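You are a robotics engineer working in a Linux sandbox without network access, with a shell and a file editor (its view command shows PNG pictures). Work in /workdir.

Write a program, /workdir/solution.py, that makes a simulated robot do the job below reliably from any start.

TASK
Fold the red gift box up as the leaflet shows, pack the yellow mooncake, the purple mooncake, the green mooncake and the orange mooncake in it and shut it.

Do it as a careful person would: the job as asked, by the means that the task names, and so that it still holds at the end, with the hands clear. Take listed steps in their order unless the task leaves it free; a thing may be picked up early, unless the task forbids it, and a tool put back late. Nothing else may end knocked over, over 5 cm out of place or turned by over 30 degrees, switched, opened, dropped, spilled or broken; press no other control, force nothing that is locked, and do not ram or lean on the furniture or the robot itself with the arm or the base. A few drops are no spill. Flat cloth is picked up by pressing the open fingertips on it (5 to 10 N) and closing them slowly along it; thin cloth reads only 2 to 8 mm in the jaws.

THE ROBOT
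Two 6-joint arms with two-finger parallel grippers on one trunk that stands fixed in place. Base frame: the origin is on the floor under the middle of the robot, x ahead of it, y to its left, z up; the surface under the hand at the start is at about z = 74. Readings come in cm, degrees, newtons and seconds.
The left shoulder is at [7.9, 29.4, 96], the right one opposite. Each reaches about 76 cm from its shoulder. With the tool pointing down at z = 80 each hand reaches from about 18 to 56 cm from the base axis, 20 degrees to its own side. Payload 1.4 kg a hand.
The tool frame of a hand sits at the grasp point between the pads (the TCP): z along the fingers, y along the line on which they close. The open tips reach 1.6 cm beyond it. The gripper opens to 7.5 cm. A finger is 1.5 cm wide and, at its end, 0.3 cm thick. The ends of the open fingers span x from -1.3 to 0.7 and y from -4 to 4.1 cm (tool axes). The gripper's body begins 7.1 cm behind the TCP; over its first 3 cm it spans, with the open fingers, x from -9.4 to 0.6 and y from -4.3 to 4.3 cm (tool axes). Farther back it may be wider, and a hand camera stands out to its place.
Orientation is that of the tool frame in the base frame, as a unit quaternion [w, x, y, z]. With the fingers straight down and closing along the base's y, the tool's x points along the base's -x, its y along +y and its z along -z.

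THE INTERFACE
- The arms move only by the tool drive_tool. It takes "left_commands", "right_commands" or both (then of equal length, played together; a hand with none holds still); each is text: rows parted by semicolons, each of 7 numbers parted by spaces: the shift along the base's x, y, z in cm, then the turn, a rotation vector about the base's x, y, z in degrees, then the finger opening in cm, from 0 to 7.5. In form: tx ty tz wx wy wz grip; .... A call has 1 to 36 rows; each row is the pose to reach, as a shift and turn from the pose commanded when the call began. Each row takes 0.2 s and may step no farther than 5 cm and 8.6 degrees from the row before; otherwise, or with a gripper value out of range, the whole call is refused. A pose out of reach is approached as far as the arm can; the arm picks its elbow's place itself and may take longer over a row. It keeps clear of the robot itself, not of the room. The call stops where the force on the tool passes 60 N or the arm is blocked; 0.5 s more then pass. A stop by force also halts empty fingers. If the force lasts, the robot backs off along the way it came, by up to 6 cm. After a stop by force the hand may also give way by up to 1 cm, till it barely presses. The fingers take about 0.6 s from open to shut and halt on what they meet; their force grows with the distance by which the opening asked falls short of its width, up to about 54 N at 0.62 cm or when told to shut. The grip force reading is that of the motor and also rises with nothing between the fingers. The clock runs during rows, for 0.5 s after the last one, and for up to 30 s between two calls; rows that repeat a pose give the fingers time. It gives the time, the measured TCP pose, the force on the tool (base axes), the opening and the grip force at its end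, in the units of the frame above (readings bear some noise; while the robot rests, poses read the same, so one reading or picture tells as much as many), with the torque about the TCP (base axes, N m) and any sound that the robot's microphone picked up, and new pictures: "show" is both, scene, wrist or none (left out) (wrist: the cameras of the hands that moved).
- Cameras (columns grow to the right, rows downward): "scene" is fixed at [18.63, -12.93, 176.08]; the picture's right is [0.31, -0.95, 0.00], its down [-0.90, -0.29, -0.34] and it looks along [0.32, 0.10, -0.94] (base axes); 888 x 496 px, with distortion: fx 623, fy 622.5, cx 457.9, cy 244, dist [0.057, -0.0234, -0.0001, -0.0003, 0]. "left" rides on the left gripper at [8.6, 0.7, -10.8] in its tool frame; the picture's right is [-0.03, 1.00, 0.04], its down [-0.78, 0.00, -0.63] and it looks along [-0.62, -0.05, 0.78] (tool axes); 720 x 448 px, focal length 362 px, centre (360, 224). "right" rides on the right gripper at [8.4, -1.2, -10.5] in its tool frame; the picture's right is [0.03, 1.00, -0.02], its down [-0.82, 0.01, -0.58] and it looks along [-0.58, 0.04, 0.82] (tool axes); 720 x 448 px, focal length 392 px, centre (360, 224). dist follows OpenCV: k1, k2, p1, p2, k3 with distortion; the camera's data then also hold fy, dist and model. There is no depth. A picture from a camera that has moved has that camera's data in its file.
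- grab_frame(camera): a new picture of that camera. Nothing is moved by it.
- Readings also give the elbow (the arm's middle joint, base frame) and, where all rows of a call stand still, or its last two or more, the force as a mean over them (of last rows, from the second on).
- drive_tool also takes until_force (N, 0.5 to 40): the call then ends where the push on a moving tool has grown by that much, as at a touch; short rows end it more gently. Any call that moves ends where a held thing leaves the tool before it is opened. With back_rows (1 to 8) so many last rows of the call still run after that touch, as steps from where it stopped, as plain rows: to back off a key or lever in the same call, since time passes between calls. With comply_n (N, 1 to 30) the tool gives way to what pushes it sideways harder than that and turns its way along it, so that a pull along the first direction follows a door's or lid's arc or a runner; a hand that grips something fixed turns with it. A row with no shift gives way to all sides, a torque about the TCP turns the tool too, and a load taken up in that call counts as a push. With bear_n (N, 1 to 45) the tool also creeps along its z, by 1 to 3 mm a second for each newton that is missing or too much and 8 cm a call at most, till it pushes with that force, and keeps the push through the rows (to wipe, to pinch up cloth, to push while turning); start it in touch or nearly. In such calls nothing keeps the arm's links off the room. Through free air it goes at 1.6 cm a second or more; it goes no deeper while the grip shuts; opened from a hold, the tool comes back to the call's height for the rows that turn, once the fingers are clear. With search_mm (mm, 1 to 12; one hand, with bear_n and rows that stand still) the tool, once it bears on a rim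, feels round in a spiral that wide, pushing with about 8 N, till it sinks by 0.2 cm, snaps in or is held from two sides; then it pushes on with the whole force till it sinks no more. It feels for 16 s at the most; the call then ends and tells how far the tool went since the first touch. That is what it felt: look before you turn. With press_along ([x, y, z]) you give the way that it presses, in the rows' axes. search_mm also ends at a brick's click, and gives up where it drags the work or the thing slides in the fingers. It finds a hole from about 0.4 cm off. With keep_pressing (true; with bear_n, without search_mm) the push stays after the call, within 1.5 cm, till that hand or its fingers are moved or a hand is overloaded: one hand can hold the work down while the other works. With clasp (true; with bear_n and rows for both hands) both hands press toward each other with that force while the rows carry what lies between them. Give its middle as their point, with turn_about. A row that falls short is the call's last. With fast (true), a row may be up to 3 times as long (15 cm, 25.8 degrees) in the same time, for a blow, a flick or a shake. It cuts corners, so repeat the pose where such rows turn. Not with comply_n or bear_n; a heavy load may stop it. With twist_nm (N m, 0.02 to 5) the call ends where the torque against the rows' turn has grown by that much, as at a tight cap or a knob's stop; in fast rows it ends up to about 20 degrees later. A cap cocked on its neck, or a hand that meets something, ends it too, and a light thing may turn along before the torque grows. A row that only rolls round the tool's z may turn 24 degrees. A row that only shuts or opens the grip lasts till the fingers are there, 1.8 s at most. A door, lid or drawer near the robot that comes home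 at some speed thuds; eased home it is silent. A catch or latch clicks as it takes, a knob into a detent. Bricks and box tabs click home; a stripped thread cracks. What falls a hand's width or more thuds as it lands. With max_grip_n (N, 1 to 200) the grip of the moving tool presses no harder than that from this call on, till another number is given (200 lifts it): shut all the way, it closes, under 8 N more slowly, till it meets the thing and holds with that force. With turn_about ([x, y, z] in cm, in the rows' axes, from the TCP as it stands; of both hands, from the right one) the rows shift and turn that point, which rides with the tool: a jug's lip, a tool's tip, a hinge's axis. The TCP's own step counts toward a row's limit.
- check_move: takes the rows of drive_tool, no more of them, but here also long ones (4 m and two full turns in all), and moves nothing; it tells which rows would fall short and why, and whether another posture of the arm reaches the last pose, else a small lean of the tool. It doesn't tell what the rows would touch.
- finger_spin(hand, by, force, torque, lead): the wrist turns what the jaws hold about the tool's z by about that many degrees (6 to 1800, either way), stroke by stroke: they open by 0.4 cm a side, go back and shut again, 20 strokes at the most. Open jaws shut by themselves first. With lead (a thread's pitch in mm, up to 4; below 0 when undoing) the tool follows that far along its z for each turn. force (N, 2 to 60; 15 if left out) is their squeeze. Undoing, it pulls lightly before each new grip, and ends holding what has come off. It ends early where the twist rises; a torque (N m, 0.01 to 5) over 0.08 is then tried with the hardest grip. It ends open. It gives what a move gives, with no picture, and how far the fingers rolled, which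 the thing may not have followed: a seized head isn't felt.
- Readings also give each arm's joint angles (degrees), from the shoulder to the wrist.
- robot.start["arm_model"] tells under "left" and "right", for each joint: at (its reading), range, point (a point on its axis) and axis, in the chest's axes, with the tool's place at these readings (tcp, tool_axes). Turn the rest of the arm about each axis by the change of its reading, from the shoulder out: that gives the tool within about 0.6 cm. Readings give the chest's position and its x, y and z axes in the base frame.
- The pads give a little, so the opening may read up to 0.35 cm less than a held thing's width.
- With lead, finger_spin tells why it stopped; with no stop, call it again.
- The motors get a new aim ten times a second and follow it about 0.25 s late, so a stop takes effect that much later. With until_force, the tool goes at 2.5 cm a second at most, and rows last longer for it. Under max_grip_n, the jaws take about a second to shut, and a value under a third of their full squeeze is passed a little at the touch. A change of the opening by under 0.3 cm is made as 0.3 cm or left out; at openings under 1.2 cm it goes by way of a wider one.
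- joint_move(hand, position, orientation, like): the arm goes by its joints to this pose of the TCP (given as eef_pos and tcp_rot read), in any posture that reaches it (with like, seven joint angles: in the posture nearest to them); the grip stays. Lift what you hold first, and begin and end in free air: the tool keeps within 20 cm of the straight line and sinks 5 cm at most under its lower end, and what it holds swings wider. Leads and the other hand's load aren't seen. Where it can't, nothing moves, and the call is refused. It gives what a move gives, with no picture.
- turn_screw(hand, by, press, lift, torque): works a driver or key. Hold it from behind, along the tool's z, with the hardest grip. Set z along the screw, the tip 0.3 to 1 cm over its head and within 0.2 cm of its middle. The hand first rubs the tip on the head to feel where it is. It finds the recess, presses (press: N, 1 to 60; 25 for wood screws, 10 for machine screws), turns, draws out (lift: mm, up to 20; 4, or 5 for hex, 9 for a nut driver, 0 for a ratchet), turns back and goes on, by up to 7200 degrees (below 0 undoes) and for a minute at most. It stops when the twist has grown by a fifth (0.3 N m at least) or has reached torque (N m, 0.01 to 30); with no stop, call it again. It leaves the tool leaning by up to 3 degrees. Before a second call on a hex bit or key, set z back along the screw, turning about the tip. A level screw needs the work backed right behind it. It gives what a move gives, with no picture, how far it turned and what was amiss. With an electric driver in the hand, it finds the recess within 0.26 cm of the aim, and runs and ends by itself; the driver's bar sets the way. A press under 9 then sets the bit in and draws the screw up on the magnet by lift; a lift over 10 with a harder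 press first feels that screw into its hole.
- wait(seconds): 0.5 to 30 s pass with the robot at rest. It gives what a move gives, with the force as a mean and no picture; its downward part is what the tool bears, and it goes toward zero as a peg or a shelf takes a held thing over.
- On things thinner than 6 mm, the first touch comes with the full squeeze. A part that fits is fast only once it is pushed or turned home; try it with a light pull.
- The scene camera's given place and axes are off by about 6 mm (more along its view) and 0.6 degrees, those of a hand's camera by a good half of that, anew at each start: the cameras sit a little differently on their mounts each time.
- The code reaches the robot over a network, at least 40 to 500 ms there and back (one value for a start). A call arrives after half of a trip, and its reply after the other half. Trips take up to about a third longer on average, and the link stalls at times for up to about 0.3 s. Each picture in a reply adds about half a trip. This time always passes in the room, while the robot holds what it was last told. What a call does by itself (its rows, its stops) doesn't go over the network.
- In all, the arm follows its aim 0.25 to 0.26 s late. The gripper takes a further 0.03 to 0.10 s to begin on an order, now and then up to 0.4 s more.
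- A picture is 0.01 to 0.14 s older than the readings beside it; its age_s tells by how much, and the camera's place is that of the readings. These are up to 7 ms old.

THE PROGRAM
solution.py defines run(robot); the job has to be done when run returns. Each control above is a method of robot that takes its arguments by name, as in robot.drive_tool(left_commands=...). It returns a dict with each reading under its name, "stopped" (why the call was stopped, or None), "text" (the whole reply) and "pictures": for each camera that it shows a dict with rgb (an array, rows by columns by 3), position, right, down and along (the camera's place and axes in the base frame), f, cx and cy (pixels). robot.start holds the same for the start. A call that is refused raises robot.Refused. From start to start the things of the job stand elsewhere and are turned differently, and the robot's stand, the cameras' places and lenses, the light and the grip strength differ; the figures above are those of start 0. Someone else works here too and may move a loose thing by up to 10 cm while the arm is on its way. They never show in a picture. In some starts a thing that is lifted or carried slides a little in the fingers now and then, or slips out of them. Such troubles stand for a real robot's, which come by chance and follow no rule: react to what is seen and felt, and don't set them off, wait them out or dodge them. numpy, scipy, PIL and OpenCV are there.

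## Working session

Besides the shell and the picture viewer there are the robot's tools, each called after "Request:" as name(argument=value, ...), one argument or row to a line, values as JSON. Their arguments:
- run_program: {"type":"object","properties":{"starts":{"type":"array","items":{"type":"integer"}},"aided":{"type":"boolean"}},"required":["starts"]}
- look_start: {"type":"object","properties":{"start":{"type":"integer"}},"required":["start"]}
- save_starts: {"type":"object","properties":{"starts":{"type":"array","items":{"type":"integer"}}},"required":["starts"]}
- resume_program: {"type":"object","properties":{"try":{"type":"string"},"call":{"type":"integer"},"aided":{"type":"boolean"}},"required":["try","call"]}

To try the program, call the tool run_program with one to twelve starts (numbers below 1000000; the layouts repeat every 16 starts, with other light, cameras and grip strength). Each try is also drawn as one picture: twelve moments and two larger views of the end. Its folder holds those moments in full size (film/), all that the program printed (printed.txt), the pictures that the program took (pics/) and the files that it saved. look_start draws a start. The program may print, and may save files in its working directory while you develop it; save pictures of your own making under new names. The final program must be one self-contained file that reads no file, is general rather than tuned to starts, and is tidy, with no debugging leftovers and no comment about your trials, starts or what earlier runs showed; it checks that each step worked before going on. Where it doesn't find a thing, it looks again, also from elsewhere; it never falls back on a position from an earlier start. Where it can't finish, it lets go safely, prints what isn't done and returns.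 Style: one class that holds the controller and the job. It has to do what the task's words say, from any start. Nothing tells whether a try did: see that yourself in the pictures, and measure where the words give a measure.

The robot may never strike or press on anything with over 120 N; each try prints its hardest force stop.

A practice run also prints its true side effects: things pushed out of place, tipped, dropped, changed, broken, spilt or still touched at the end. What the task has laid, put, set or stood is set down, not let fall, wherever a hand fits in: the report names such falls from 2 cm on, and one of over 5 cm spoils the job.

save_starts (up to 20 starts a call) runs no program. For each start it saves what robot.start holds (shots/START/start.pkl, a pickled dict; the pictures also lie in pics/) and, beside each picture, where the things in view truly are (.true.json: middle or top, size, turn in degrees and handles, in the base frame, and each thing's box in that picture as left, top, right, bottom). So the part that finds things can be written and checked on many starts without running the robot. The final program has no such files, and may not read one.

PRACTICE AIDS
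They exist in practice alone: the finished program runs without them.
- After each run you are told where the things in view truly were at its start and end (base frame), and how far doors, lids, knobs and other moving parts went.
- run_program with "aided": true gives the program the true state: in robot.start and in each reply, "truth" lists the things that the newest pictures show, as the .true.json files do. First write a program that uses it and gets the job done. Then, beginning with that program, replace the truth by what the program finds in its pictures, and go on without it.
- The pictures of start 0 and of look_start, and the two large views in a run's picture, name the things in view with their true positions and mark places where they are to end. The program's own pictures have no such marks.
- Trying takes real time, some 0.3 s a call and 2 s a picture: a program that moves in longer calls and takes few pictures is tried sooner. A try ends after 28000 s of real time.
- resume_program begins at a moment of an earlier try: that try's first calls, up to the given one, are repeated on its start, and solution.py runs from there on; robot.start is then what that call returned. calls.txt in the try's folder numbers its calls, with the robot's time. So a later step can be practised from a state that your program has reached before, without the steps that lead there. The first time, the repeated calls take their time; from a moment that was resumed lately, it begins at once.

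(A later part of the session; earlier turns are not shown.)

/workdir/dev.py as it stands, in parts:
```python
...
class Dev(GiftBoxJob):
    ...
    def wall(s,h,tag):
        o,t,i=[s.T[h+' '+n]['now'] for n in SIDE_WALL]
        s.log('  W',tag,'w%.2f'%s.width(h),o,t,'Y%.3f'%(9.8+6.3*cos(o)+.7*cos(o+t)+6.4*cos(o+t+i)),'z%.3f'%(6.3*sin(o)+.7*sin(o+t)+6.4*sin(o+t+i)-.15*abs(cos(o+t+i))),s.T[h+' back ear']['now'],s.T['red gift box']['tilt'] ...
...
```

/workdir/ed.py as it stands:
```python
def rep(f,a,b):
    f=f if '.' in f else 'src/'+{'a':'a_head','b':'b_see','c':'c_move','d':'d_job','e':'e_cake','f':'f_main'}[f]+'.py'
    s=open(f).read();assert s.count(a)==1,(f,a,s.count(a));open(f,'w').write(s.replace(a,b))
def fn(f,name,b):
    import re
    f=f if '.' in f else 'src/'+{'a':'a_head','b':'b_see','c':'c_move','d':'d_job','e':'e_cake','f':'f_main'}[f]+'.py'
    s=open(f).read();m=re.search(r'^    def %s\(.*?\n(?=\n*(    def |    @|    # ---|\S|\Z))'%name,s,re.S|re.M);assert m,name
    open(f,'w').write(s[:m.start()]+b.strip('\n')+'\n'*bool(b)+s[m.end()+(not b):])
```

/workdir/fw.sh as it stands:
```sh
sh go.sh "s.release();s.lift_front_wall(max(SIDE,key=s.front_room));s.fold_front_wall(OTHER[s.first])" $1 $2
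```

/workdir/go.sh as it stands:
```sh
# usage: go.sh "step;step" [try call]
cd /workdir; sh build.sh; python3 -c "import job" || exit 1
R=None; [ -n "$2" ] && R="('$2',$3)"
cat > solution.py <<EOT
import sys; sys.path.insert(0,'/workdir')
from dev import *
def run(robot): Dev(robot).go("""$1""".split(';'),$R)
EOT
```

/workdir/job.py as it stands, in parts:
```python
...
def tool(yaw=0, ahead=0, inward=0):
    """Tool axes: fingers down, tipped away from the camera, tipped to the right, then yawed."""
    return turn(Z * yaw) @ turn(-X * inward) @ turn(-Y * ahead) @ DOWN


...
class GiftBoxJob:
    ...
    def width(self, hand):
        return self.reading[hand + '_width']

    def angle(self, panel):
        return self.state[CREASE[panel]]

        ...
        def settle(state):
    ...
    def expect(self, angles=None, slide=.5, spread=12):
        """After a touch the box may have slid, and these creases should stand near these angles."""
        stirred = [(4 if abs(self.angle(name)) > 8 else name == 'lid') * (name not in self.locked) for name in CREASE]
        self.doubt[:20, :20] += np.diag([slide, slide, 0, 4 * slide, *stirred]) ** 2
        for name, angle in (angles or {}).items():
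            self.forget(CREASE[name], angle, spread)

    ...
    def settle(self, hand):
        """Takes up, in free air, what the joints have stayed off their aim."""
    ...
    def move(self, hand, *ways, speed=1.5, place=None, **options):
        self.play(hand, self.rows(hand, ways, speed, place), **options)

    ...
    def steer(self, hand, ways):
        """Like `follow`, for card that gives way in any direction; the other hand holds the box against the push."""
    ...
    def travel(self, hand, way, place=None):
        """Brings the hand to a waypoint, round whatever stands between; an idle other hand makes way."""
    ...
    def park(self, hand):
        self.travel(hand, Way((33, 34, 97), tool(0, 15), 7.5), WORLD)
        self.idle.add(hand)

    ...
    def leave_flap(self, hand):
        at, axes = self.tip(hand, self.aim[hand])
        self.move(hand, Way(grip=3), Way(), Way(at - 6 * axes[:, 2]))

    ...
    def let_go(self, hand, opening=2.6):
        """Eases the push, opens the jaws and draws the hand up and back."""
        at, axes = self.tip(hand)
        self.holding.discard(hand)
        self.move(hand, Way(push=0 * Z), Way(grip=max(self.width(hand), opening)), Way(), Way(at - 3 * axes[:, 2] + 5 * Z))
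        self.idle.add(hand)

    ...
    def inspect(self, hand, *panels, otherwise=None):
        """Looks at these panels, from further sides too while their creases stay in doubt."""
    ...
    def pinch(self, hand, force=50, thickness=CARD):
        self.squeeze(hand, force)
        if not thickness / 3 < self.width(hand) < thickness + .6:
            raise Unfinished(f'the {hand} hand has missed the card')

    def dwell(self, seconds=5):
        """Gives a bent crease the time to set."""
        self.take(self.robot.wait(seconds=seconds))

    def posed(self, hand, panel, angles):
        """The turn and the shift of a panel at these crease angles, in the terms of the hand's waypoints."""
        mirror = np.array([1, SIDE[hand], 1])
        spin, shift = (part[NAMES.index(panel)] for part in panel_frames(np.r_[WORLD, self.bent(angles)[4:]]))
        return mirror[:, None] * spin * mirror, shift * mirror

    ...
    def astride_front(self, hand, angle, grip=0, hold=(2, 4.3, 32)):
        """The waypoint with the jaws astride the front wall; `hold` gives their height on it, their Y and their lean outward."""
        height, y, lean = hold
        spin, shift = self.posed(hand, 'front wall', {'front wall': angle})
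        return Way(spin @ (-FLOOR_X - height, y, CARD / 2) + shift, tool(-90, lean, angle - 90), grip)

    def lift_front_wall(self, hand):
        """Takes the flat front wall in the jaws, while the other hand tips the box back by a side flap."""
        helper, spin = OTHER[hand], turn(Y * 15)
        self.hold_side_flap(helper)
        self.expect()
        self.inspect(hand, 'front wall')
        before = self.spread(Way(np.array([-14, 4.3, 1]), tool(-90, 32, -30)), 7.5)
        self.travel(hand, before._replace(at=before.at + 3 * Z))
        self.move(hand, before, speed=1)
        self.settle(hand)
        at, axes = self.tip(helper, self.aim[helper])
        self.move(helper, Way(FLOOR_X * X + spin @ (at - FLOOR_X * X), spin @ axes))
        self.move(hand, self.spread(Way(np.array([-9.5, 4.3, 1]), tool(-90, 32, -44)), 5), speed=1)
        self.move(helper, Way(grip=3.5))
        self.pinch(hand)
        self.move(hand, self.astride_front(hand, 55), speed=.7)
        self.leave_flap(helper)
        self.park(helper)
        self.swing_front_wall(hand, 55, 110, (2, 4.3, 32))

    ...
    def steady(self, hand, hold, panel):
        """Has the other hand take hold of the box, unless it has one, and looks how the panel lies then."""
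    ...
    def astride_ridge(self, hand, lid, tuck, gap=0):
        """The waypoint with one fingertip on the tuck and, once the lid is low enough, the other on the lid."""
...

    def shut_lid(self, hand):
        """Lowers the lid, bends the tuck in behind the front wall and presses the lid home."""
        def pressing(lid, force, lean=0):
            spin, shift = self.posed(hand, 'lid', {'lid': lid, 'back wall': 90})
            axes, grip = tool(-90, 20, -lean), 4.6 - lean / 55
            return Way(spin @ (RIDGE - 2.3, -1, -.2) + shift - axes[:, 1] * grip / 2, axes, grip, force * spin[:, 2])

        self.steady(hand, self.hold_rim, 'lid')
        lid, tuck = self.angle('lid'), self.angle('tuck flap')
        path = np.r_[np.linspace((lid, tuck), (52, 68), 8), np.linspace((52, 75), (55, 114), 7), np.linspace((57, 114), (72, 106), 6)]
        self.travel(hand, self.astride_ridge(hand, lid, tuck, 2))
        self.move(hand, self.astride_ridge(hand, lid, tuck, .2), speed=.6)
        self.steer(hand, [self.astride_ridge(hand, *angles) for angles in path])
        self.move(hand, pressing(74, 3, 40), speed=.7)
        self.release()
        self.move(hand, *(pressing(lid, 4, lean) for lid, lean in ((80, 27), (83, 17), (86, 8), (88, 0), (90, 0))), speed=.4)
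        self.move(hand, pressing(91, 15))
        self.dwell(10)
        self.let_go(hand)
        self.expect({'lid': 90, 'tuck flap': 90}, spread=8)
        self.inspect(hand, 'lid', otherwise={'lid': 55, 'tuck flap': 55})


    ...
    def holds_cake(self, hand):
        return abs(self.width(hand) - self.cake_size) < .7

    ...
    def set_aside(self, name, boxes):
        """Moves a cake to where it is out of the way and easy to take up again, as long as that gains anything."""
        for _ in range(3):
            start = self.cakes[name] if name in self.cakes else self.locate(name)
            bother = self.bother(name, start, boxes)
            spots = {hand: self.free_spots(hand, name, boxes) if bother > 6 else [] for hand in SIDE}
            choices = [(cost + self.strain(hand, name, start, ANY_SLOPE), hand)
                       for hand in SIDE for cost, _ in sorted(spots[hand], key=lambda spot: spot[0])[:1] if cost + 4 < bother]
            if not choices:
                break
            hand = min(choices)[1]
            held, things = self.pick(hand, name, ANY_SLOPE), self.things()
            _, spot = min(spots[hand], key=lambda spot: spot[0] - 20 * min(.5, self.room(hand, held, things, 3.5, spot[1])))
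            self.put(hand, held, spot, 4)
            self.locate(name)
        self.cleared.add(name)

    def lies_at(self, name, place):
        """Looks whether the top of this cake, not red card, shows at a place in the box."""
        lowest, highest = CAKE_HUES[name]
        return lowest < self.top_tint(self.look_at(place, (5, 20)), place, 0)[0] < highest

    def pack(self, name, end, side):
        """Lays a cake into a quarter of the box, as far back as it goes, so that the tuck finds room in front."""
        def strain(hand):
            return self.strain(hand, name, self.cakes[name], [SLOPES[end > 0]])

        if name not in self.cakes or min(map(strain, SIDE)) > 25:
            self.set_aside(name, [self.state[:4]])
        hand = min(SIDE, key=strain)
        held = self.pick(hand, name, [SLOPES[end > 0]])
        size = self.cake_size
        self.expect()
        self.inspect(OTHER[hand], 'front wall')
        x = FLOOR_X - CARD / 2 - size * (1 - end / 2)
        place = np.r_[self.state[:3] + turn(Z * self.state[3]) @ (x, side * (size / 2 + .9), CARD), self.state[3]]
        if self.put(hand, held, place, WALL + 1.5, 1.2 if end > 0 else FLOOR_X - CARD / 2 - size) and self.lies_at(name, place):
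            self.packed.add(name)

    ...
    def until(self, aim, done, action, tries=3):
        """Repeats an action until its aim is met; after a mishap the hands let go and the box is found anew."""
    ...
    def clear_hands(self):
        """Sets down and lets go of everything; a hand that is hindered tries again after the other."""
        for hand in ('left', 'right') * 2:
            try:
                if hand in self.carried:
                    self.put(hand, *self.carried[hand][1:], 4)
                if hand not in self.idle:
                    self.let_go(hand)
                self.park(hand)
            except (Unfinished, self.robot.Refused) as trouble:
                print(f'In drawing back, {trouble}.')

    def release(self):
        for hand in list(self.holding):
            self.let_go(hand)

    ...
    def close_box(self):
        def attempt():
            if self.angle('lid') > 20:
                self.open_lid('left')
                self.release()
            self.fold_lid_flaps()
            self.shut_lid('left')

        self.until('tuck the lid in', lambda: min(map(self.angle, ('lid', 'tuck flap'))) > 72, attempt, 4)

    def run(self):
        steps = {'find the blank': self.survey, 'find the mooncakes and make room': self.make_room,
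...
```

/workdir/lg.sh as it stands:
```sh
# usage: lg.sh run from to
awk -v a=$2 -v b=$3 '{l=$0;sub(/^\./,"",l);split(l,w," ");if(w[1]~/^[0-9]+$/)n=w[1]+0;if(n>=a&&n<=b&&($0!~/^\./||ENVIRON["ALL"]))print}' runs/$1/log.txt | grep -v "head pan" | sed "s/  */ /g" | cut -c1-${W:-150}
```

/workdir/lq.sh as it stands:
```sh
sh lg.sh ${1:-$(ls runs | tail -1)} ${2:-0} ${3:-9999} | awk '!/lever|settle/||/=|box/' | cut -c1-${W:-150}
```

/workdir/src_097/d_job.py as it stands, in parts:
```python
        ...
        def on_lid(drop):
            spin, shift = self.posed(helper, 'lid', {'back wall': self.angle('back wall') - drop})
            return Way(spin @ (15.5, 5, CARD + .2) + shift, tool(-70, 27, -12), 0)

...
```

```bash
cd /workdir && cat src/c_move.py
```

```text
    # ------------------------------------------------------------------------ moving

    def frame(self, hand, place=None):
        """Origin and axes in which a hand's waypoints are given; the right hand's are mirrored."""
        place = self.state if place is None else place
        return np.array(place[:3]), turn(Z * place[3]) * (1, SIDE[hand], 1)

    def tip(self, hand, motors=None, place=None):
        """Where the fingertips are, in the terms of the hand's waypoints."""
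        origin, frame = self.frame(hand, place)
        at, axes = true_links(self.state, hand, self.motors(hand) if motors is None else motors)[3]
        return frame.T @ (at - origin), frame.T @ axes * (1, SIDE[hand], 1)

    def solve(self, hand, way, place=None):
        """The motor angles that truly bring the fingertips to a waypoint."""
        origin, frame = self.frame(hand, place)
        error, foot = self.state[ARM[hand]], shoulder(hand)
        base = turn(error[3:6])
        at = foot + base.T @ (origin + frame @ way.at - foot - error[:3])
        axes = base.T @ (frame @ way.axes * (1, SIDE[hand], 1)) @ turn(-error[12:])
        return solve_arm(hand, at, axes, error[6:12])

    def clearance(self, hand, motors, grip, obstacles, bare=0):
        """The arm's gaps to the cakes and the other arm, the box, the table, the trunk, the leaflet and the walls.

        The last `bare` cm of the fingers may touch the box and the table."""
        card, spheres = obstacles
        body = self.body(hand, motors, grip)
        at, radius = body[:, :3], body[:, 3]
        counts = np.r_[np.tile(-FINGER[:, 2] > bare, 2), np.ones(len(body) - 2 * len(FINGER), bool)]
        x, y, z = ((at - self.leaflet[:3]) @ turn(Z * self.leaflet[3])).T
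        stand = np.c_[z * sin(LEAFLET_LEAN) - x * cos(LEAFLET_LEAN), np.abs(y) - LEAFLET_HALF,
                      z - LEAFLET_LENGTH * cos(LEAFLET_LEAN)] - 1
        gaps = [(cdist(at, spheres[:, :3]) - spheres[:, 3]).min(1) - radius,
                (card.query(at, distance_upper_bound=12)[0] - radius - CARD)[counts],
                (at[:, 2] - radius - self.state[2])[counts]]
        for outside in (np.maximum(TRUNK[0] - at, at - TRUNK[1]), stand):
            gaps.append(np.linalg.norm(np.maximum(outside, 0), axis=1) + np.minimum(outside.max(1), 0) - radius)
        gaps[3] = np.r_[gaps[3], (np.linalg.norm(at - shoulder(hand) + 2 * Z, axis=1) - radius - 7)[:-len(UPPER_LINK)]]
        gaps[4] = np.r_[gaps[4], TABLE_HALF - np.abs(y) - radius]
        return np.array([gap.min() for gap in gaps])

    def bent(self, angles):
        """The estimate with some creases at other angles."""
        state = self.state.copy()
        for name, angle in (angles or {}).items():
            state[CREASE[name]] = angle
        return state

    def obstacles(self, hand, angles=None):
        turns, shifts = panel_frames(self.bent(angles))
        card = np.einsum('pij,pj->pi', turns[FACES[0], :, :2], FACES[1]) + shifts[FACES[0]]
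        return cKDTree(card), np.vstack([self.body(OTHER[hand]), self.cake_spheres()])

    def things(self, but=None):
        """The obstacles without a cake and without the other arm, which can make way."""
        return self.obstacles('left')[0], np.vstack([np.zeros(4), self.cake_spheres(but)])

    def room(self, hand, way, obstacles, bare=0, place=None):
        """How freely a hand takes a pose: its least gap, less what it misses the pose by."""
        motors = self.solve(hand, way, place)
        at, axes = self.tip(hand, motors, place)
        miss = 3 * np.linalg.norm(at - way.at) + np.linalg.norm(turn_of(axes @ way.axes.T)) / 5
        gap = min(self.clearance(hand, motors, way.grip, obstacles, bare).min(), 2)
        if way.push is not None:
            asked = motors + self.give(hand, motors, self.frame(hand, place)[1] @ way.push)
            gap = min(gap, self.clearance(hand, asked, way.grip, obstacles)[3])
        return gap - miss

    def roomiest(self, hand, ways, bare=0, place=None, angles=None):
        """The first of the poses that leave the most room."""
        obstacles = self.obstacles(hand, angles)
        return max(ways, key=lambda way: round(self.room(hand, way, obstacles, bare, place), 1))

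    def give(self, hand, motors, push):
        """How far the soft joints give under a push."""
        arm = links(hand, motors)[3][1] @ self.contact[hand]
        return np.degrees(jacobian(hand, motors).T @ np.r_[push + .6 * Z, np.cross(arm, push * Z)] / 100 / STIFFNESS)

    def command(self, hand, motors, push):
        """The pose to ask for: beyond the wanted one by what the joints stick, sag and give."""
        friction = np.array([.3, .3 + .024 * np.linalg.norm(jacobian(hand, motors)[:2, 0]), .9, 1.05, .85, 1])
        aim = motors + friction * self.drag[hand] + self.give(hand, motors, push) + self.trim[hand]
        tip, axes = links(hand, np.clip(aim, LOWEST - 2, HIGHEST + 2))[3]
        return tip - TCP_TO_TIP * axes[:, 2], axes

    def drive(self, hand, poses, **options):
        """One call through as many of the poses as it takes; tells how many are done and why it ended early."""
        origin, axes = self.commanded[hand]
        path, (at, spin) = [], self.commanded[hand]
        for i, (goal, goal_spin, grip) in enumerate(poses[:36]):
            shift, swing = goal - at, turn_of(goal_spin @ spin.T)
            count = 1 + int(max(np.linalg.norm(shift) / 4.8, np.linalg.norm(swing) / 8.4))
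            path += [(at + shift * t, turn(swing * t) @ spin, grip, int(i + t)) for t in np.arange(1, count + 1) / count]
            at, spin = goal, goal_spin
        path = path[:36]
        text = ';'.join(' '.join(f'{number:.3f}' for number in (*(at - origin), *turn_of(spin @ axes.T), grip))
                        for at, spin, grip, _ in path)
        self.take(self.robot.drive_tool(**{hand + '_commands': text}, **options))
        why = self.reading['stopped'] or ''.join(self.reading[key] for key in self.reading if 'out of reach' in key)
        if not why:
            self.commanded[hand] = path[-1][:2]
            return path[-1][3], ''
        for halted in SIDE if self.reading['stopped'] else [hand]:
            self.commanded[halted] = self.read_tcp(halted)
            self.adrift.add(halted)
        row = re.search(r'row (\d+)', why)
        return path[min(int(row[1]), len(path)) - 1][3] if row else 0, why

    def play(self, hand, rows, **options):
        """Drives a hand through rows of motor angles, opening and push (base axes)."""
        poses = []
        for motors, grip, push in rows:
            self.drag[hand] = np.clip(self.drag[hand] + (motors - self.aim[hand]) / .4, -1, 1)
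            self.aim[hand], self.grip[hand], self.push[hand] = motors, grip, push
            poses.append((*self.command(hand, motors, push), np.clip(grip, 0, 7.5)))
        stops = 0
        while poses:
            done, why = self.drive(hand, poses, **options)
            poses, stops = poses[done:], stops + bool(why)
            if stops > 3 or (self.reading['stopped'] and 'left the tool' not in why):
                self.aim[hand], self.push[hand] = self.motors(hand), np.zeros(3)
                raise Unfinished(f'the {hand} hand was stopped: {why}')
            if self.reading['stopped']:
                other = OTHER[hand]
                self.drive(other, [(*self.command(other, self.aim[other], self.push[other]), self.grip[other])])

    def settle(self, hand):
        """Takes up, in free air, what the joints have stayed off their aim."""
        for _ in range(4):
            miss = self.aim[hand] - self.motors(hand)
            if np.linalg.norm(jacobian(hand, self.aim[hand])[:3] @ np.radians(miss)) < .12 or hand in self.adrift:
                break
            drag = np.where(np.abs(miss) > .12, np.sign(miss), self.drag[hand])
            self.trim[hand] += np.clip(miss, -1, 1) * np.where(drag * self.drag[hand] > .6, .6, -.4)
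            self.drag[hand] = np.where(drag * self.drag[hand] > .6, self.drag[hand], .8 * drag)
            self.play(hand, [(self.aim[hand], self.grip[hand], self.push[hand])])

    def regain(self, hand):
        """After a stop the robot's commanded pose is unknown; a move by the joints sets it anew."""
        at, axes = self.command(hand, self.aim[hand], np.zeros(3))
        x, y, z, w = Rotation.from_matrix(axes).as_quat()
        try:
            self.take(self.robot.joint_move(hand=hand, position=at.tolist(), orientation=[w, x, y, z],
                                            like=self.reading[hand + '_joint angles']))
        except self.robot.Refused:
            return
        self.commanded[hand] = at, axes
        self.adrift.discard(hand)

    def rows(self, hand, ways, speed=1.5, place=None):
        """Rows along straight lines through the waypoints, at `speed` cm a row."""
        frame = self.frame(hand, place)[1]
        last = Way(*self.tip(hand, self.aim[hand], place), self.grip[hand], frame.T @ self.push[hand])
        rows = []
        for way in ways:
            way = Way(*(old if new is None else np.asarray(new, float) for old, new in zip(last, way)))
            shift, spin, gain = way.at - last.at, turn_of(way.axes @ last.axes.T), way.push - last.push
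            count = 1 + int(max(np.linalg.norm(shift) / speed, np.linalg.norm(spin) / 6,
                                np.linalg.norm(gain) / 3, abs(way.grip - last.grip) / 2 / speed))
            for t in np.arange(1, count + 1) / count:
                motors = self.solve(hand, Way(last.at + shift * t, turn(spin * t) @ last.axes), place)
                rows.append((motors, last.grip + (way.grip - last.grip) * t, frame @ (last.push + gain * t)))
            last = way
        return rows

    def move(self, hand, *ways, speed=1.5, place=None, **options):
        self.play(hand, self.rows(hand, ways, speed, place), **options)

    def follow(self, hand, ways):
        """Pushes card along the waypoints, step by step, and harder by as much as the fingertips lag."""
        extra = 0
        for way in ways:
            along = way.push / (np.linalg.norm(way.push) + 1e-9)
            self.move(hand, way._replace(push=way.push + extra * along), speed=.7)
            slope = jacobian(hand, self.aim[hand])[:3].T @ self.frame(hand)[1] @ along
            lag = (self.tip(hand, self.aim[hand])[0] - self.tip(hand)[0]) @ along
            extra = np.clip(extra + .8 * lag / max(.3, (slope ** 2 / STIFFNESS).sum() / 100), -2, 5)

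    def steer(self, hand, ways):
        """Like `follow`, for card that gives way in any direction; the other hand holds the box against the push."""
        extra, down = np.zeros(3), self.push[OTHER[hand]] * Z
        for way in ways:
            self.move(OTHER[hand], Way(push=down - .8 * (way.push + extra) * X))
            self.move(hand, way._replace(push=way.push + extra), speed=.7)
            slope = jacobian(hand, self.aim[hand])[:3].T @ self.frame(hand)[1]
            lag = self.tip(hand, self.aim[hand])[0] - self.tip(hand)[0]
            extra += .8 * np.linalg.solve(slope.T / STIFFNESS @ slope / 100 + .2 * np.eye(3), lag)
            extra /= max(1, np.linalg.norm(extra) / 4)
        self.move(OTHER[hand], Way(push=down))

    @staticmethod
    def sweep(hand, stops):
        """Evenly spaced motor angles through the stops."""
        path = []
        for a, b in zip(stops, stops[1:]):
            rate = jacobian(hand, (a + b) / 2) @ np.radians(b - a)
            count = 1 + int(max(np.linalg.norm(rate[:3]) / 2.5, np.degrees(np.linalg.norm(rate[3:])) / 7,
                                np.abs(b - a).max() / 8))
            path += list(np.linspace(a, b, count + 1)[1:])
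        return path

    def route(self, hand, goal, grip):
        """Motor angles through free air to the goal, and the least gaps once the hand is under way."""
        obstacles = self.obstacles(hand)
        ends, grips = (self.aim[hand], goal), (self.grip[hand], grip)
        poses = [links(hand, end)[3] for end in ends]
        wanted = [min(2, self.clearance(hand, *end, obstacles).min()) for end in zip(ends, grips)]
        chance = np.random.default_rng(0)
        best = None
        for attempt in range(60):
            lift = Z * (2 + attempt % 5 * 4) + chance.normal(size=(2, 3)) * min(attempt // 5 * 2, 7)
            vias = [solve_arm(hand, at + by, axes) for (at, axes), by in zip(poses, lift)] if attempt else []
            path = self.sweep(hand, [ends[0], *vias, ends[1]])
            path = [(motors, grips[2 * i + 2 > len(path)]) for i, motors in enumerate(path)]
            gaps = np.array([self.clearance(hand, *row, obstacles) for row in path])
            steps = np.arange(len(path))
            short = np.minimum(2, np.minimum(wanted[0] + .3 * steps, wanted[1] + .3 * steps[::-1])) - gaps.min(1)
            cost = (np.maximum(short, 0) ** 2).sum() + .02 * len(path)
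            if best is None or cost < best[0]:
                best = cost, path, gaps[len(path) // 3:].min(0)
            if short.max() < .3:
                break
        return best[1:]

    def travel(self, hand, way, place=None):
        """Brings the hand to a waypoint, round whatever stands between; an idle other hand makes way."""
        if hand in self.holding:
            self.let_go(hand)
        grip, goal = self.grip[hand] if way.grip is None else way.grip, self.solve(hand, way, place)
        self.idle.discard(hand)
        path, gaps = self.route(hand, goal, grip)
        other = self.body(OTHER[hand])
        near = min((cdist(body[:, :3], other[:, :3]) - body[:, 3:] - other[:, 3]).min()
                   for body in (self.body(hand, *row) for row in path[len(path) // 3:]))
        if near < 4 and OTHER[hand] in self.idle:
            self.park(OTHER[hand])
            path, gaps = self.route(hand, goal, grip)
        if gaps[[0, 2, 3]].min() < -1:
            raise Unfinished(f'the {hand} hand has no free way')
        self.trim[hand], self.contact[hand] = np.zeros(6), np.zeros(3)
        self.play(hand, [(*row, np.zeros(3)) for row in path])
        if hand in self.adrift:
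            self.regain(hand)
```

```bash
cd /workdir && cat t47.py | head -60; tail -30 t47.out | cut -c1-200
```

```text
from t23 import *
import itertools
def one(p):
    L=pickle.load(open('leaf.pkl','rb'))[8];L[2]=74
    s=Sim((p[0],p[1],74,p[2]),bw=40,llw=25,rlw=25,liw=20,riw=20);s.leaflet=L;s.table_front=-48;s.slide_box=lambda *a:0;s.bench=lambda *a:s.state[:4].copy()
    ex=''
    for f in ("s.push_back_wall('left')","s.release();s.set(bw=40);s.push_back_wall('right')","s.release();s.push_front_wall('left')","s.set(fw=0);s.push_front_wall('right')",'s.fold_ears()','s.fold_side_walls()','s.fold_lid_flaps()','s.close_box()'):
        try: exec(f)
        except Unfinished as e: ex+=' EXC '+f[-22:]
    return str(p)+ex+' '+summary(s)
if __name__=='__main__':
    P=[eval(a) for a in sys.argv[1:]] or list(itertools.product((36,39,42),(-14,-9,-4,1),(-30,-20,-10,0)))
    with open('t47.out','w') as f:
        for l in map(one,P): print(l,file=f,flush=True)
(39, -14, -10) EXC s.fold_lid_flaps() EXC s.close_box() push_back_wall:r leaf-14.5 | inspect:r leaf-10.4 | push_front_wall:r leaf-3.5 | leave_flap:r leaf-1.7 | push_front_wall:r trunk-0.4 | fold_ear:r
(39, -14, 0) push_back_wall:l leaf-0.2 | push_back_wall:r leaf-13.6 | inspect:r leaf-11.1 | take_flap:r leaf-3.3 | pinch:r leaf-0.5 | push_front_wall:r leaf-6.6 | push_front_wall:l trunk-0.2 | leave_f
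(39, -9, -30) EXC sh_front_wall('right') EXC s.fold_ears() EXC s.fold_side_walls() EXC s.fold_lid_flaps() EXC s.close_box() push_back_wall:l deg33 | push_back_wall:l leaf-0.1 | push_back_wall:r leaf-2
(39, -9, -20) EXC s.fold_side_walls() EXC s.fold_lid_flaps() EXC s.close_box() push_back_wall:l leaf-2.3 | push_back_wall:l deg11 | release:r cmd-0.3 | park:r cmd-0.9 | push_back_wall:r leaf-7.6 | ins
(39, -9, -10) EXC s.fold_lid_flaps() EXC s.close_box() push_back_wall:l leaf-4.2 | inspect:l leaf-1.3 | push_back_wall:r leaf-11.2 | inspect:r leaf-7.1 | push_front_wall:r trunk-0.5 | fold_ear:r trunk
(39, -9, 0) push_back_wall:l leaf-4.8 | inspect:l leaf-1.2 | push_back_wall:r leaf-11.9 | inspect:r leaf-9.3 | push_front_wall:r leaf-2.5 | push_front_wall:l trunk-0.2 | leave_flap:r leaf-1.9 | push_f
(39, -4, -30) EXC sh_front_wall('right') EXC s.fold_ears() EXC s.fold_side_walls() EXC s.fold_lid_flaps() EXC s.close_box() push_back_wall:l leaf-4.3 | push_back_wall:l deg32 | inspect:l leaf-2.2 | pu
(39, -4, -20) EXC s.fold_ears() EXC s.fold_side_walls() EXC s.fold_lid_flaps() EXC s.close_box() push_back_wall:l leaf-6.6 | push_back_wall:l deg9 | inspect:l leaf-4.2 | park:r cmd-0.5 | push_back_wal
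(39, -4, -10) EXC s.fold_lid_flaps() EXC s.close_box() push_back_wall:l leaf-8.5 | inspect:l leaf-5.8 | push_back_wall:r leaf-7.6 | inspect:r leaf-3.6 | take_flap:l leaf-1.0 | push_front_wall:l leaf-0
(39, -4, 0) push_back_wall:l leaf-9.4 | inspect:l leaf-5.9 | push_back_wall:r leaf-10.2 | inspect:r leaf-6.4 | push_front_wall:l trunk-0.2 | push_front_wall:r trunk-0.2 | leave_flap:l leaf-0.9 | push_
(39, 1, -30) EXC sh_front_wall('right') EXC s.fold_ears() EXC s.fold_side_walls() EXC s.fold_lid_flaps() EXC s.close_box() push_back_wall:l leaf-8.3 | push_back_wall:l deg33 | inspect:l leaf-6.3 | par
(39, 1, -20) EXC s.fold_ears() EXC s.fold_side_walls() EXC s.fold_lid_flaps() EXC s.close_box() push_back_wall:l leaf-10.6 | push_back_wall:l deg10 | inspect:l leaf-8.4 | park:r cmd-0.3 | push_front_w
(39, 1, -10) EXC s.fold_lid_flaps() EXC s.close_box() push_back_wall:l leaf-12.6 | inspect:l leaf-10.0 | push_back_wall:r leaf-3.6 | inspect:r leaf-1.2 | take_flap:l leaf-6.2 | pinch:l leaf-1.1 | push
(39, 1, 0) push_back_wall:l leaf-13.8 | inspect:l leaf-10.4 | push_back_wall:r leaf-6.4 | inspect:r leaf-2.7 | push_front_wall:l trunk-0.2 | take_flap:l leaf-3.7 | push_front_wall:l leaf-4.1 | push_fr
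(42, -14, -30) EXC s.fold_ears() EXC s.fold_side_walls() push_back_wall:l deg41 | push_back_wall:r leaf-8.5 | inspect:r leaf-4.6 | push_front_wall:l cmd-0.7 | push_front_wall:l deg17 | clear_hands:l d
(42, -14, -20) EXC s.fold_side_walls() push_back_wall:l deg27 | push_back_wall:r leaf-13.0 | inspect:r leaf-8.9 | push_front_wall:r leaf-1.0 | push_front_wall:l deg10 | fold_ear:r leaf-9.5 | fold_ear:
(42, -14, -10) push_back_wall:l leaf-0.8 | push_back_wall:l deg8 | inspect:l leaf-0.5 | push_back_wall:r leaf-14.7 | inspect:r leaf-12.3 | take_flap:r leaf-0.1 | push_front_wall:r leaf-5.3 | leave_fla
(42, -14, 0) push_back_wall:l leaf-2.1 | inspect:l leaf-0.7 | push_back_wall:r leaf-14.4 | push_back_wall:r deg11 | inspect:r leaf-12.1 | take_flap:r leaf-5.1 | pinch:r leaf-2.2 | push_front_wall:r le
(42, -9, -30) EXC s.fold_ears() EXC s.fold_side_walls() push_back_wall:l deg39 | push_back_wall:l leaf-1.0 | inspect:l leaf-0.8 | push_back_wall:r leaf-4.7 | inspect:r leaf-1.5 | push_front_wall:l cmd
(42, -9, -20) EXC s.fold_side_walls() push_back_wall:l leaf-3.5 | push_back_wall:l deg26 | inspect:l leaf-1.6 | push_back_wall:r leaf-9.4 | inspect:r leaf-5.5 | push_front_wall:l cmd-0.1 | take_flap:l
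(42, -9, -10) push_back_wall:l leaf-5.3 | inspect:l leaf-3.1 | push_back_wall:r leaf-13.2 | inspect:r leaf-9.1 | push_front_wall:r leaf-0.9 | leave_flap:l leaf-0.4 | fold_ear:r leaf-10.1 | fold_ear:l 
(42, -9, 0) push_back_wall:l leaf-6.8 | inspect:l leaf-3.2 | push_back_wall:r leaf-12.6 | inspect:r leaf-10.4 | take_flap:r leaf-0.8 | push_front_wall:r leaf-4.4 | leave_flap:r leaf-3.7 | push_front_w
(42, -4, -30) EXC s.fold_ears() EXC s.fold_side_walls() push_back_wall:l leaf-5.3 | push_back_wall:l deg38 | inspect:l leaf-4.0 | push_back_wall:r leaf-0.6 | push_front_wall:l cmd-1.9 | take_flap:l le
(42, -4, -20) EXC s.fold_side_walls() push_back_wall:l leaf-7.7 | push_back_wall:l deg26 | inspect:l leaf-5.6 | push_back_wall:r leaf-5.6 | inspect:r leaf-1.8 | push_front_wall:l cmd-0.3 | take_flap:l
(42, -4, -10) push_back_wall:l leaf-9.6 | inspect:l leaf-7.0 | push_back_wall:r leaf-9.5 | inspect:r leaf-5.5 | take_flap:l leaf-2.9 | push_front_wall:l leaf-2.3 | leave_flap:l leaf-5.2 | push_front_w
(42, -4, 0) push_back_wall:l leaf-11.1 | inspect:l leaf-7.8 | push_back_wall:r leaf-10.3 | inspect:r leaf-7.9 | push_front_wall:r leaf-0.2 | push_front_wall:l leaf-2.7 | leave_flap:l leaf-2.8 | fold_e
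(42, 1, -30) EXC s.fold_ears() EXC s.fold_side_walls() push_back_wall:l leaf-9.3 | push_back_wall:l deg38 | inspect:l leaf-7.4 | park:r cmd-0.5 | push_front_wall:l cmd-1.4 | take_flap:l leaf-8.6 | pin
(42, 1, -20) EXC s.fold_side_walls() push_back_wall:l leaf-11.7 | push_back_wall:l deg27 | inspect:l leaf-9.7 | park:r cmd-1.0 | push_back_wall:r leaf-1.5 | push_front_wall:l cmd-0.8 | take_flap:l lea
(42, 1, -10) push_back_wall:l leaf-13.6 | push_back_wall:l deg8 | inspect:l leaf-11.2 | push_back_wall:r leaf-5.6 | inspect:r leaf-1.7 | take_flap:l leaf-8.0 | pinch:l leaf-3.0 | push_front_wall:l lea
(42, 1, 0) push_back_wall:l leaf-15.1 | inspect:l leaf-12.4 | push_back_wall:r leaf-6.3 | inspect:r leaf-3.5 | take_flap:l leaf-5.6 | pinch:l leaf-0.7 | push_front_wall:l leaf-6.0 | leave_flap:l leaf-
```

```bash
cd /workdir && nproc && cat ed.py && cat > e1.py <<'EOF'
from ed import *
fn('e','put','''    def put(self, hand, held, place, route=((0, 4), (0, .5))):
        """Sets the cake down by way of points before and above its place; tells whether it was held to the end."""
        name = self.carried[hand][0]
        first, *ways = (held._replace(at=held.at + (x, 0, z)) for x, z in route)
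        self.travel(hand, first, place)
        self.settle(hand)
        kept = self.holds_cake(hand)
        if kept:
            for way in ways:
                self.move(hand, way, place=place, speed=.6)
                self.settle(hand)
            self.move(hand, Way(ways[-1].at - (route[-1][1] + .1) * Z), Way(), place=place, speed=.3)
            self.move(hand, Way(grip=self.width(hand) + .9), Way(), Way(), place=place)
            self.move(hand, Way(first.at + Z), place=place, speed=1)
        del self.carried[hand]
        self.move(hand, Way(grip=7.5))
        self.cakes[name] = place
        self.idle.add(hand)
        return kept
''')
rep('e',"self.put(hand, held, spot, 4)","self.put(hand, held, spot)")
rep('f',"self.put(hand, *self.carried[hand][1:], 4)","self.put(hand, *self.carried[hand][1:])")
rep('e',"""        if self.put(hand, held, place, WALL + 1.5, 1.2 if end > 0 else FLOOR_X - CARD / 2 - size) and self.lies_at(name, place):
""","""        spare = min(1.1, 2 * (FLOOR_X - CARD / 2 - size))
        route = [(-1.2, WALL + 1.5), (-1.2, .5)] if end > 0 else [(0, WALL + 1.5), (0, 4), (-spare, 3.6), (-spare, .5)]
        if self.put(hand, held, place, route + [(.6, .4)]) and self.lies_at(name, place):
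""")
rep('d',"""        self.move(helper, Way(grip=3.5))
        self.pinch(hand)
        self.move(hand, self.astride_front(hand, 55), speed=.7)
        self.leave_flap(helper)
        self.park(helper)
""","""        self.move(helper, Way(grip=3.5))
        self.pinch(hand)
        self.leave_flap(helper)
        self.park(helper)
        self.move(hand, self.astride_front(hand, 55), speed=.7)
""")
fn('d','shut_lid','''    def on_lid(self, hand, lid, force, lean=0):
        """The waypoint with the fingertips pressing on the lid, close to its ridge."""
        spin, shift = self.posed(hand, 'lid', {'lid': lid, 'back wall': 90})
        axes, grip = tool(-90, 20, -lean), 4.6 - lean / 55
        return Way(spin @ (RIDGE - 2.3, -1, -.2) + shift - axes[:, 1] * grip / 2, axes, grip, force * spin[:, 2])

    def shut_lid(self, hand):
        """Lowers the lid and bends the tuck in behind the front wall."""
        self.steady(hand, self.hold_rim, 'lid')
        lid, tuck = self.angle('lid'), self.angle('tuck flap')
        path = np.r_[np.linspace((lid, tuck), (52, 68), 8), np.linspace((52, 75), (55, 114), 7), np.linspace((57, 114), (72, 106), 6)]
        self.travel(hand, self.astride_ridge(hand, lid, tuck, 2))
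        self.move(hand, self.astride_ridge(hand, lid, tuck, .2), speed=.6)
        self.steer(hand, [self.astride_ridge(hand, *angles) for angles in path])
        self.move(hand, self.on_lid(hand, 74, 3, 40), speed=.7)
        self.release()
        self.move(hand, *(self.on_lid(hand, lid, 4, lean) for lid, lean in ((80, 27), (83, 17), (86, 8), (88, 0))), speed=.4)
        self.press_lid(hand)

    def press_lid(self, hand):
        if hand in self.idle:
            self.travel(hand, self.on_lid(hand, self.angle('lid') - 15, 0))
        self.move(hand, self.on_lid(hand, 90, 4), speed=.4)
        self.move(hand, self.on_lid(hand, 91, 15))
        self.dwell(10)
        self.let_go(hand)
        self.expect({'lid': 90, 'tuck flap': 90}, spread=8)
        self.inspect(hand, 'lid', otherwise={'lid': 55, 'tuck flap': 55})
''')
rep('f',"""> 72, attempt, 4)
""","""> 72, attempt, 4)
        self.until('press the lid home', lambda: self.angle('lid') > 85, lambda: self.press_lid('left'), 2)
""")
EOF
python3 e1.py && sh fw.sh 132_start49 235; for r in runs/132_*; do grep "OBS" $r/log.txt | tail -1 | grep -o "bw=[^ ]* lid=[^ ]*"; done
```

```text
2
def rep(f,a,b):
    f=f if '.' in f else 'src/'+{'a':'a_head','b':'b_see','c':'c_move','d':'d_job','e':'e_cake','f':'f_main'}[f]+'.py'
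    s=open(f).read();assert s.count(a)==1,(f,a,s.count(a));open(f,'w').write(s.replace(a,b))
def fn(f,name,b):
    import re
    f=f if '.' in f else 'src/'+{'a':'a_head','b':'b_see','c':'c_move','d':'d_job','e':'e_cake','f':'f_main'}[f]+'.py'
    s=open(f).read();m=re.search(r'^    def %s\(.*?\n(?=\n*(    def |    @|    # ---|\S|\Z))'%name,s,re.S|re.M);assert m,name
    open(f,'w').write(s[:m.start()]+b.strip('\n')+'\n'*bool(b)+s[m.end()+(not b):])
bw=92 lid=85(91)
bw=91 lid=85(92)
bw=92 lid=84(91)
bw=92 lid=85(92)
bw=90 lid=96(91)
bw=90 lid=98(91)
bw=90 lid=91
bw=92 lid=84(92)
bw=90 lid=81
bw=92 lid=85(91)
```

Request:
resume_program(
  try="132_start49",
  call=235,
  aided=true,
)

```text
start 49: the program ran to its end; ended at 497 s after 38 calls; force stops 1, the hardest at 78 N; side effects: none; picture: runs/135_start49/film.png
truly, at the start (base frame, cm): red gift box middle [30.5, -1.2, 73.3], turned -144.0 degrees; yellow mooncake middle [48.1, -42.2, 74.3], turned -24.0 degrees; red gift box inside top [30.7, -1.5, 73.5], turned -144.0 degrees; purple mooncake middle [36.5, 33.5, 74.3], turned 79.0 degrees; green mooncake middle [40.3, -34.8, 74.3], turned 64.0 degrees; orange mooncake middle [59.5, 36.4, 74.3], turned -41.0 degrees; red gift box left front ear middle [34.9, 13.7, 73.3], turned to -0.0 degrees (shut 90.0, open 0.0); red gift box left outer wall middle [41.0, 6.5, 73.3], turned to 0.0 degrees (shut 90.0, open 0.0); red gift box left wall top middle [43.8, 8.6, 73.3], turned to 0.0 degrees (shut 90.0, open 0.0); red gift box left inner wall middle [46.6, 10.6, 73.3], turned to 0.0 degrees (shut 90.0, open 0.0); red gift box right back ear middle [26.1, -16.1, 73.3], turned to 0.0 degrees (shut 90.0, open 0.0); red gift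 box front wall middle [24.9, 6.5, 73.3], turned to 0.0 degrees (shut 90.0, open 0.0); red gift box right lid wing middle [32.9, -23.1, 73.3], turned to 0.0 degrees (shut 90.0, open 0.0); red gift box back wall middle [36.2, -8.9, 73.3], turned to -0.0 degrees (shut 90.0, open 0.0); red gift box right outer wall middle [20.0, -8.9, 73.3], turned to 0.0 degrees (shut 90.0, open 0.0); red gift box lid middle [41.7, -16.5, 73.3], turned to -0.0 degrees (shut 90.0, open 0.0)
truly, at the end (base frame, cm): red gift box middle [43.1, 6.6, 73.3], turned -102.0 degrees; yellow mooncake middle [48.1, -42.2, 74.3], turned -24.0 degrees; red gift box inside top [43.5, 6.5, 73.5], turned -102.0 degrees; purple mooncake middle [44.5, 44.8, 74.3], turned 21.0 degrees; orange mooncake middle [59.5, 36.4, 74.3], turned -41.0 degrees; red gift box right inner wall middle [39.0, -12.6, 74.7], turned to 24.9 degrees (shut 90.0, open 0.0); red gift box right wall top middle [39.6, -9.6, 73.3], turned to 0.2 degrees (shut 90.0, open 0.0); red gift box right outer wall middle [40.4, -6.1, 73.3], turned to -0.0 degrees (shut 90.0, open 0.0); red gift box right back ear middle [48.2, -7.2, 76.0], turned to 0.0 degrees (shut 90.0, open 0.0); red gift box right front ear middle [31.3, -3.5, 73.4], turned to 0.2 degrees (shut 90.0, open 0.0); red gift box right lid wing middle [53.0, -6.9, 84.5], turned to 0.1 degrees (shut 90.0, open 0.0); red gift box back wall middle [50.9, 4.9, 76.1], turned to 61.0 degrees (shut 90.0, open 0.0); red gift box front wall middle [33.8, 8.6, 73.4], turned to 0.2 degrees (shut 90.0, open 0.0); red gift box lid middle [55.2, 3.9, 84.4], turned to 0.8 degrees (shut 90.0, open 0.0); red gift box left front ear middle [36.5, 20.6, 73.4], turned to 0.1 degrees (shut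 90.0, open 0.0); red gift box left inner wall middle [47.3, 25.7, 74.8], turned to 26.8 degrees (shut 90.0, open 0.0)
truly, parts that move: red gift box left front ear turns from 90 (shut) to 0 (open) degrees: -0 at the start, -0 to 0.1 on the way, 0.1 at the end; red gift box left outer wall turns from 90 (shut) to 0 (open) degrees: 0 at the start, -0.1 to 0.8 on the way, 0 at the end; red gift box left wall top turns from 90 (shut) to 0 (open) degrees: 0 at the start, -0.3 to 2.8 on the way, 1.1 at the end; red gift box left inner wall turns from 90 (shut) to 0 (open) degrees: 0 at the start, 0 to 52.4 on the way, 26.8 at the end; red gift box right back ear turns from 90 (shut) to 0 (open) degrees: 0 at the start, 0 to 0 on the way, 0 at the end; red gift box front wall turns from 90 (shut) to 0 (open) degrees: 0 at the start, 0 to 0.2 on the way, 0.2 at the end; red gift box right lid wing turns from 90 (shut) to 0 (open) degrees: 0 at the start, 0 to 0.1 on the way, 0.1 at the end; red gift box back wall turns from 90 (shut) to 0 (open) degrees: -0 at the start, -0.2 to 116 on the way, 61 at the end
```

```bash
cd /workdir && sh lq.sh | tail -50
```

```text
== s.release() from call 235 t 424.0
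== s.lift_front_wall(max(SIDE,key=s.front_room)) from call 235 t 424.0
-- fold the right inner wall 235 
 259 lever r -0.1,18.1,2.4 e -0.4,-0.8,-0.3 w6.3 riw=44 rwt=8
 261 lever r -0.2,19.4,1.4 e -0.5,-0.4,-0.2 w6.5 riw=27 rwt=0
 266 OBS rs 0.94 -0.0,-0.4,0.1,-0.6 bw=61 llw=18 liw=25 riw=26 0.4s
 268 hold_side r 0.6,22.9,2.4 e 0.4,-0.1,0.1 w4.5 
 !! {'stopped': 'stopped in row 10 (right hand): the force on the tool passed its limit at 78 N (the readings are from after the stop); the commanded 
 273 hold_side r 0.9,21.9,2.2 e 0.0,0.0,0.0 w4.2 
EXC Unfinished('the right hand was stopped: stopped in row 10 (right hand): the force on the tool passed its limit at 78 N (the readings are from afte
END 273 t497 box(43.1 6.6 73.3 -12 t0) yel(48.1 -42.2 74.3 -24 t0) pur(44.5 44.8 74.3 21 t0) gre(40.3 -53.5 74.3 -34 t0) ora(59.5 36.4 74.3 -41 t0) ll
```

```bash
cd /workdir && ALL=1 W=260 sh lg.sh 135_start49 264 280; tail -8 runs/135_start49/joints.txt | cut -c1-200; for r in runs/132_*; do grep "shut_lid" $r/log.txt | tail -1; grep "hold_rim" $r/log.txt | tail -1; done | cut -c1-100
```

```text
.264 travel r -5.3,27.4,15.7 e -0.0,0.1,0.2 w7.3 
 266 OBS rs 0.94 -0.0,-0.4,0.1,-0.6 bw=61 llw=18 liw=25 riw=26 0.4s
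.267 travel r -0.2,23.7,4.5 e -0.4,0.2,-0.3 w4.5 
 268 hold_side r 0.6,22.9,2.4 e 0.4,-0.1,0.1 w4.5 
 269 settle r 0.4,22.9,2.4 e 0.2,-0.1,0.2 w4.5 
 270 settle r 0.4,23.0,2.4 e 0.2,0.0,0.2 w4.5 
 271 settle r 0.4,23.0,2.4 e 0.2,-0.0,0.2 w4.5 
 272 settle r 0.4,23.0,2.4 e 0.2,0.0,0.2 w4.5 
 !! {'stopped': 'stopped in row 10 (right hand): the force on the tool passed its limit at 78 N (the readings are from after the stop); the commanded pose is now the measured one', 'stops so far': '1, the hardest at 78 N'}
 273 hold_side r 0.9,21.9,2.2 e 0.0,0.0,0.0 w4.2 
EXC Unfinished('the right hand was stopped: stopped in row 10 (right hand): the force on the tool passed its limit at 78 N (the readings are from after the stop); the commanded pose is now the measured one') [('lift_front_wall', 1283), ('hold_side_flap', 1224)
END 273 t497 box(43.1 6.6 73.3 -12 t0) yel(48.1 -42.2 74.3 -24 t0) pur(44.5 44.8 74.3 21 t0) gre(40.3 -53.5 74.3 -34 t0) ora(59.5 36.4 74.3 -41 t0) llw=19 bw=61 liw=27 riw=25
264 travel right 22.5 0.32 31.27 -46.04 5.85 23.96 22.6 0.0 31.2 -45.7 5.1 22.6 -1.0 -1.0 1.0 -0.08 1.0 1.0 0.0 0.0 0.0
267 travel right 1.59 31.46 67.25 -150.93 33.06 -46.28 1.5 31.6 67.7 -150.5 33.1 -46.1 -1.0 1.0 1.0 -1.0 1.0 -1.0 0.0 0.0 0.0
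268 hold_side_flap right 2.78 40.93 65.58 -159.22 32.12 -47.17 2.7 41.1 64.9 -159.3 32.3 -47.7 1.0 1.0 -1.0 -1.0 -1.0 -1.0 0.0 0.0 0.0
269 settle right 2.78 40.93 65.58 -159.22 32.12 -47.17 2.9 40.9 65.5 -159.9 31.9 -47.6 1.0 -0.8 0.8 -1.0 -1.0 0.8 0.0 0.0 0.0
270 settle right 2.78 40.93 65.58 -159.22 32.12 -47.17 2.7 40.9 65.6 -159.9 32.0 -47.3 -0.8 -0.8 0.8 0.8 0.8 0.8 0.0 0.0 0.0
271 settle right 2.78 40.93 65.58 -159.22 32.12 -47.17 2.7 40.9 65.6 -159.9 32.1 -47.2 -0.8 -0.8 0.8 0.8 0.8 0.8 0.0 0.0 0.0
272 settle right 2.78 40.93 65.58 -159.22 32.12 -47.17 2.7 40.9 65.6 -159.8 32.1 -47.2 -0.8 -0.8 0.8 0.8 0.8 0.8 0.0 0.0 0.0
273 hold_side_flap right 6.0 41.7 65.0 -161.5 27.2 -52.2 6.0 41.7 65.0 -161.5 27.2 -52.2 0.91 -1.0 0.43 1.0 -0.55 -0.25 0.0 0.0 0.0
 802 shut_lid l -6.0,-1.0,5.9 e 0.1,0.0,-0.7 w4.4   
 750 hold_rim r -3.6,9.3,6.2 e -0.3,0.1,-0.7 w4.0   
 1199 shut_lid l -6.1,-1.0,6.1 e 0.0,-0.0,-0.5 w4.7   
 1147 hold_rim r -3.7,9.1,6.6 e -0.4,-0.1,-0.3 w4.0   
 844 shut_lid l -6.1,-0.9,5.9 e -0.0,0.1,-0.7 w4.5   
 791 hold_rim r -3.3,9.3,6.4 e -0.0,0.1,-0.5 w4.0   
 856 shut_lid l -6.1,-0.8,6.0 e 0.0,0.2,-0.6 w4.7   
 804 hold_rim r -3.3,9.5,6.4 e -0.0,0.3,-0.5 w4.0   
 874 shut_lid l -6.3,-0.7,5.8 e -0.2,0.3,-0.9 w4.5   
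 820 hold_rim r -3.3,9.2,6.6 e -0.0,0.0,-0.3 w4.0   
 837 shut_lid l -6.2,-0.9,6.0 e -0.1,0.1,-0.7 w4.5   
 785 hold_rim r -3.6,9.3,6.3 e -0.3,0.1,-0.6 w4.0   
 874 shut_lid l -6.1,-0.8,5.8 e -0.0,0.2,-0.8 w4.7   
 822 hold_rim r -3.7,9.4,6.3 e -0.4,0.2,-0.6 w4.0   rwt=95 riw=86
 890 shut_lid l -5.9,-1.0,6.1 e 0.2,-0.0,-0.5 w4.7   
 838 hold_rim r -3.5,8.9,6.4 e -0.2,-0.3,-0.5 w4.0   rwt=94
 866 shut_lid l -5.8,-0.9,7.5 e 0.3,0.1,0.9 w4.4   
 814 hold_rim r -3.3,9.4,6.4 e -0.0,0.2,-0.5 w4.0   
 797 shut_lid l -6.0,-0.9,6.2 e 0.2,0.1,-0.4 w4.7   
 745 hold_rim r -3.3,9.1,6.7 e -0.0,-0.1,-0.2 w4.0   riw=86 rwt=95
```

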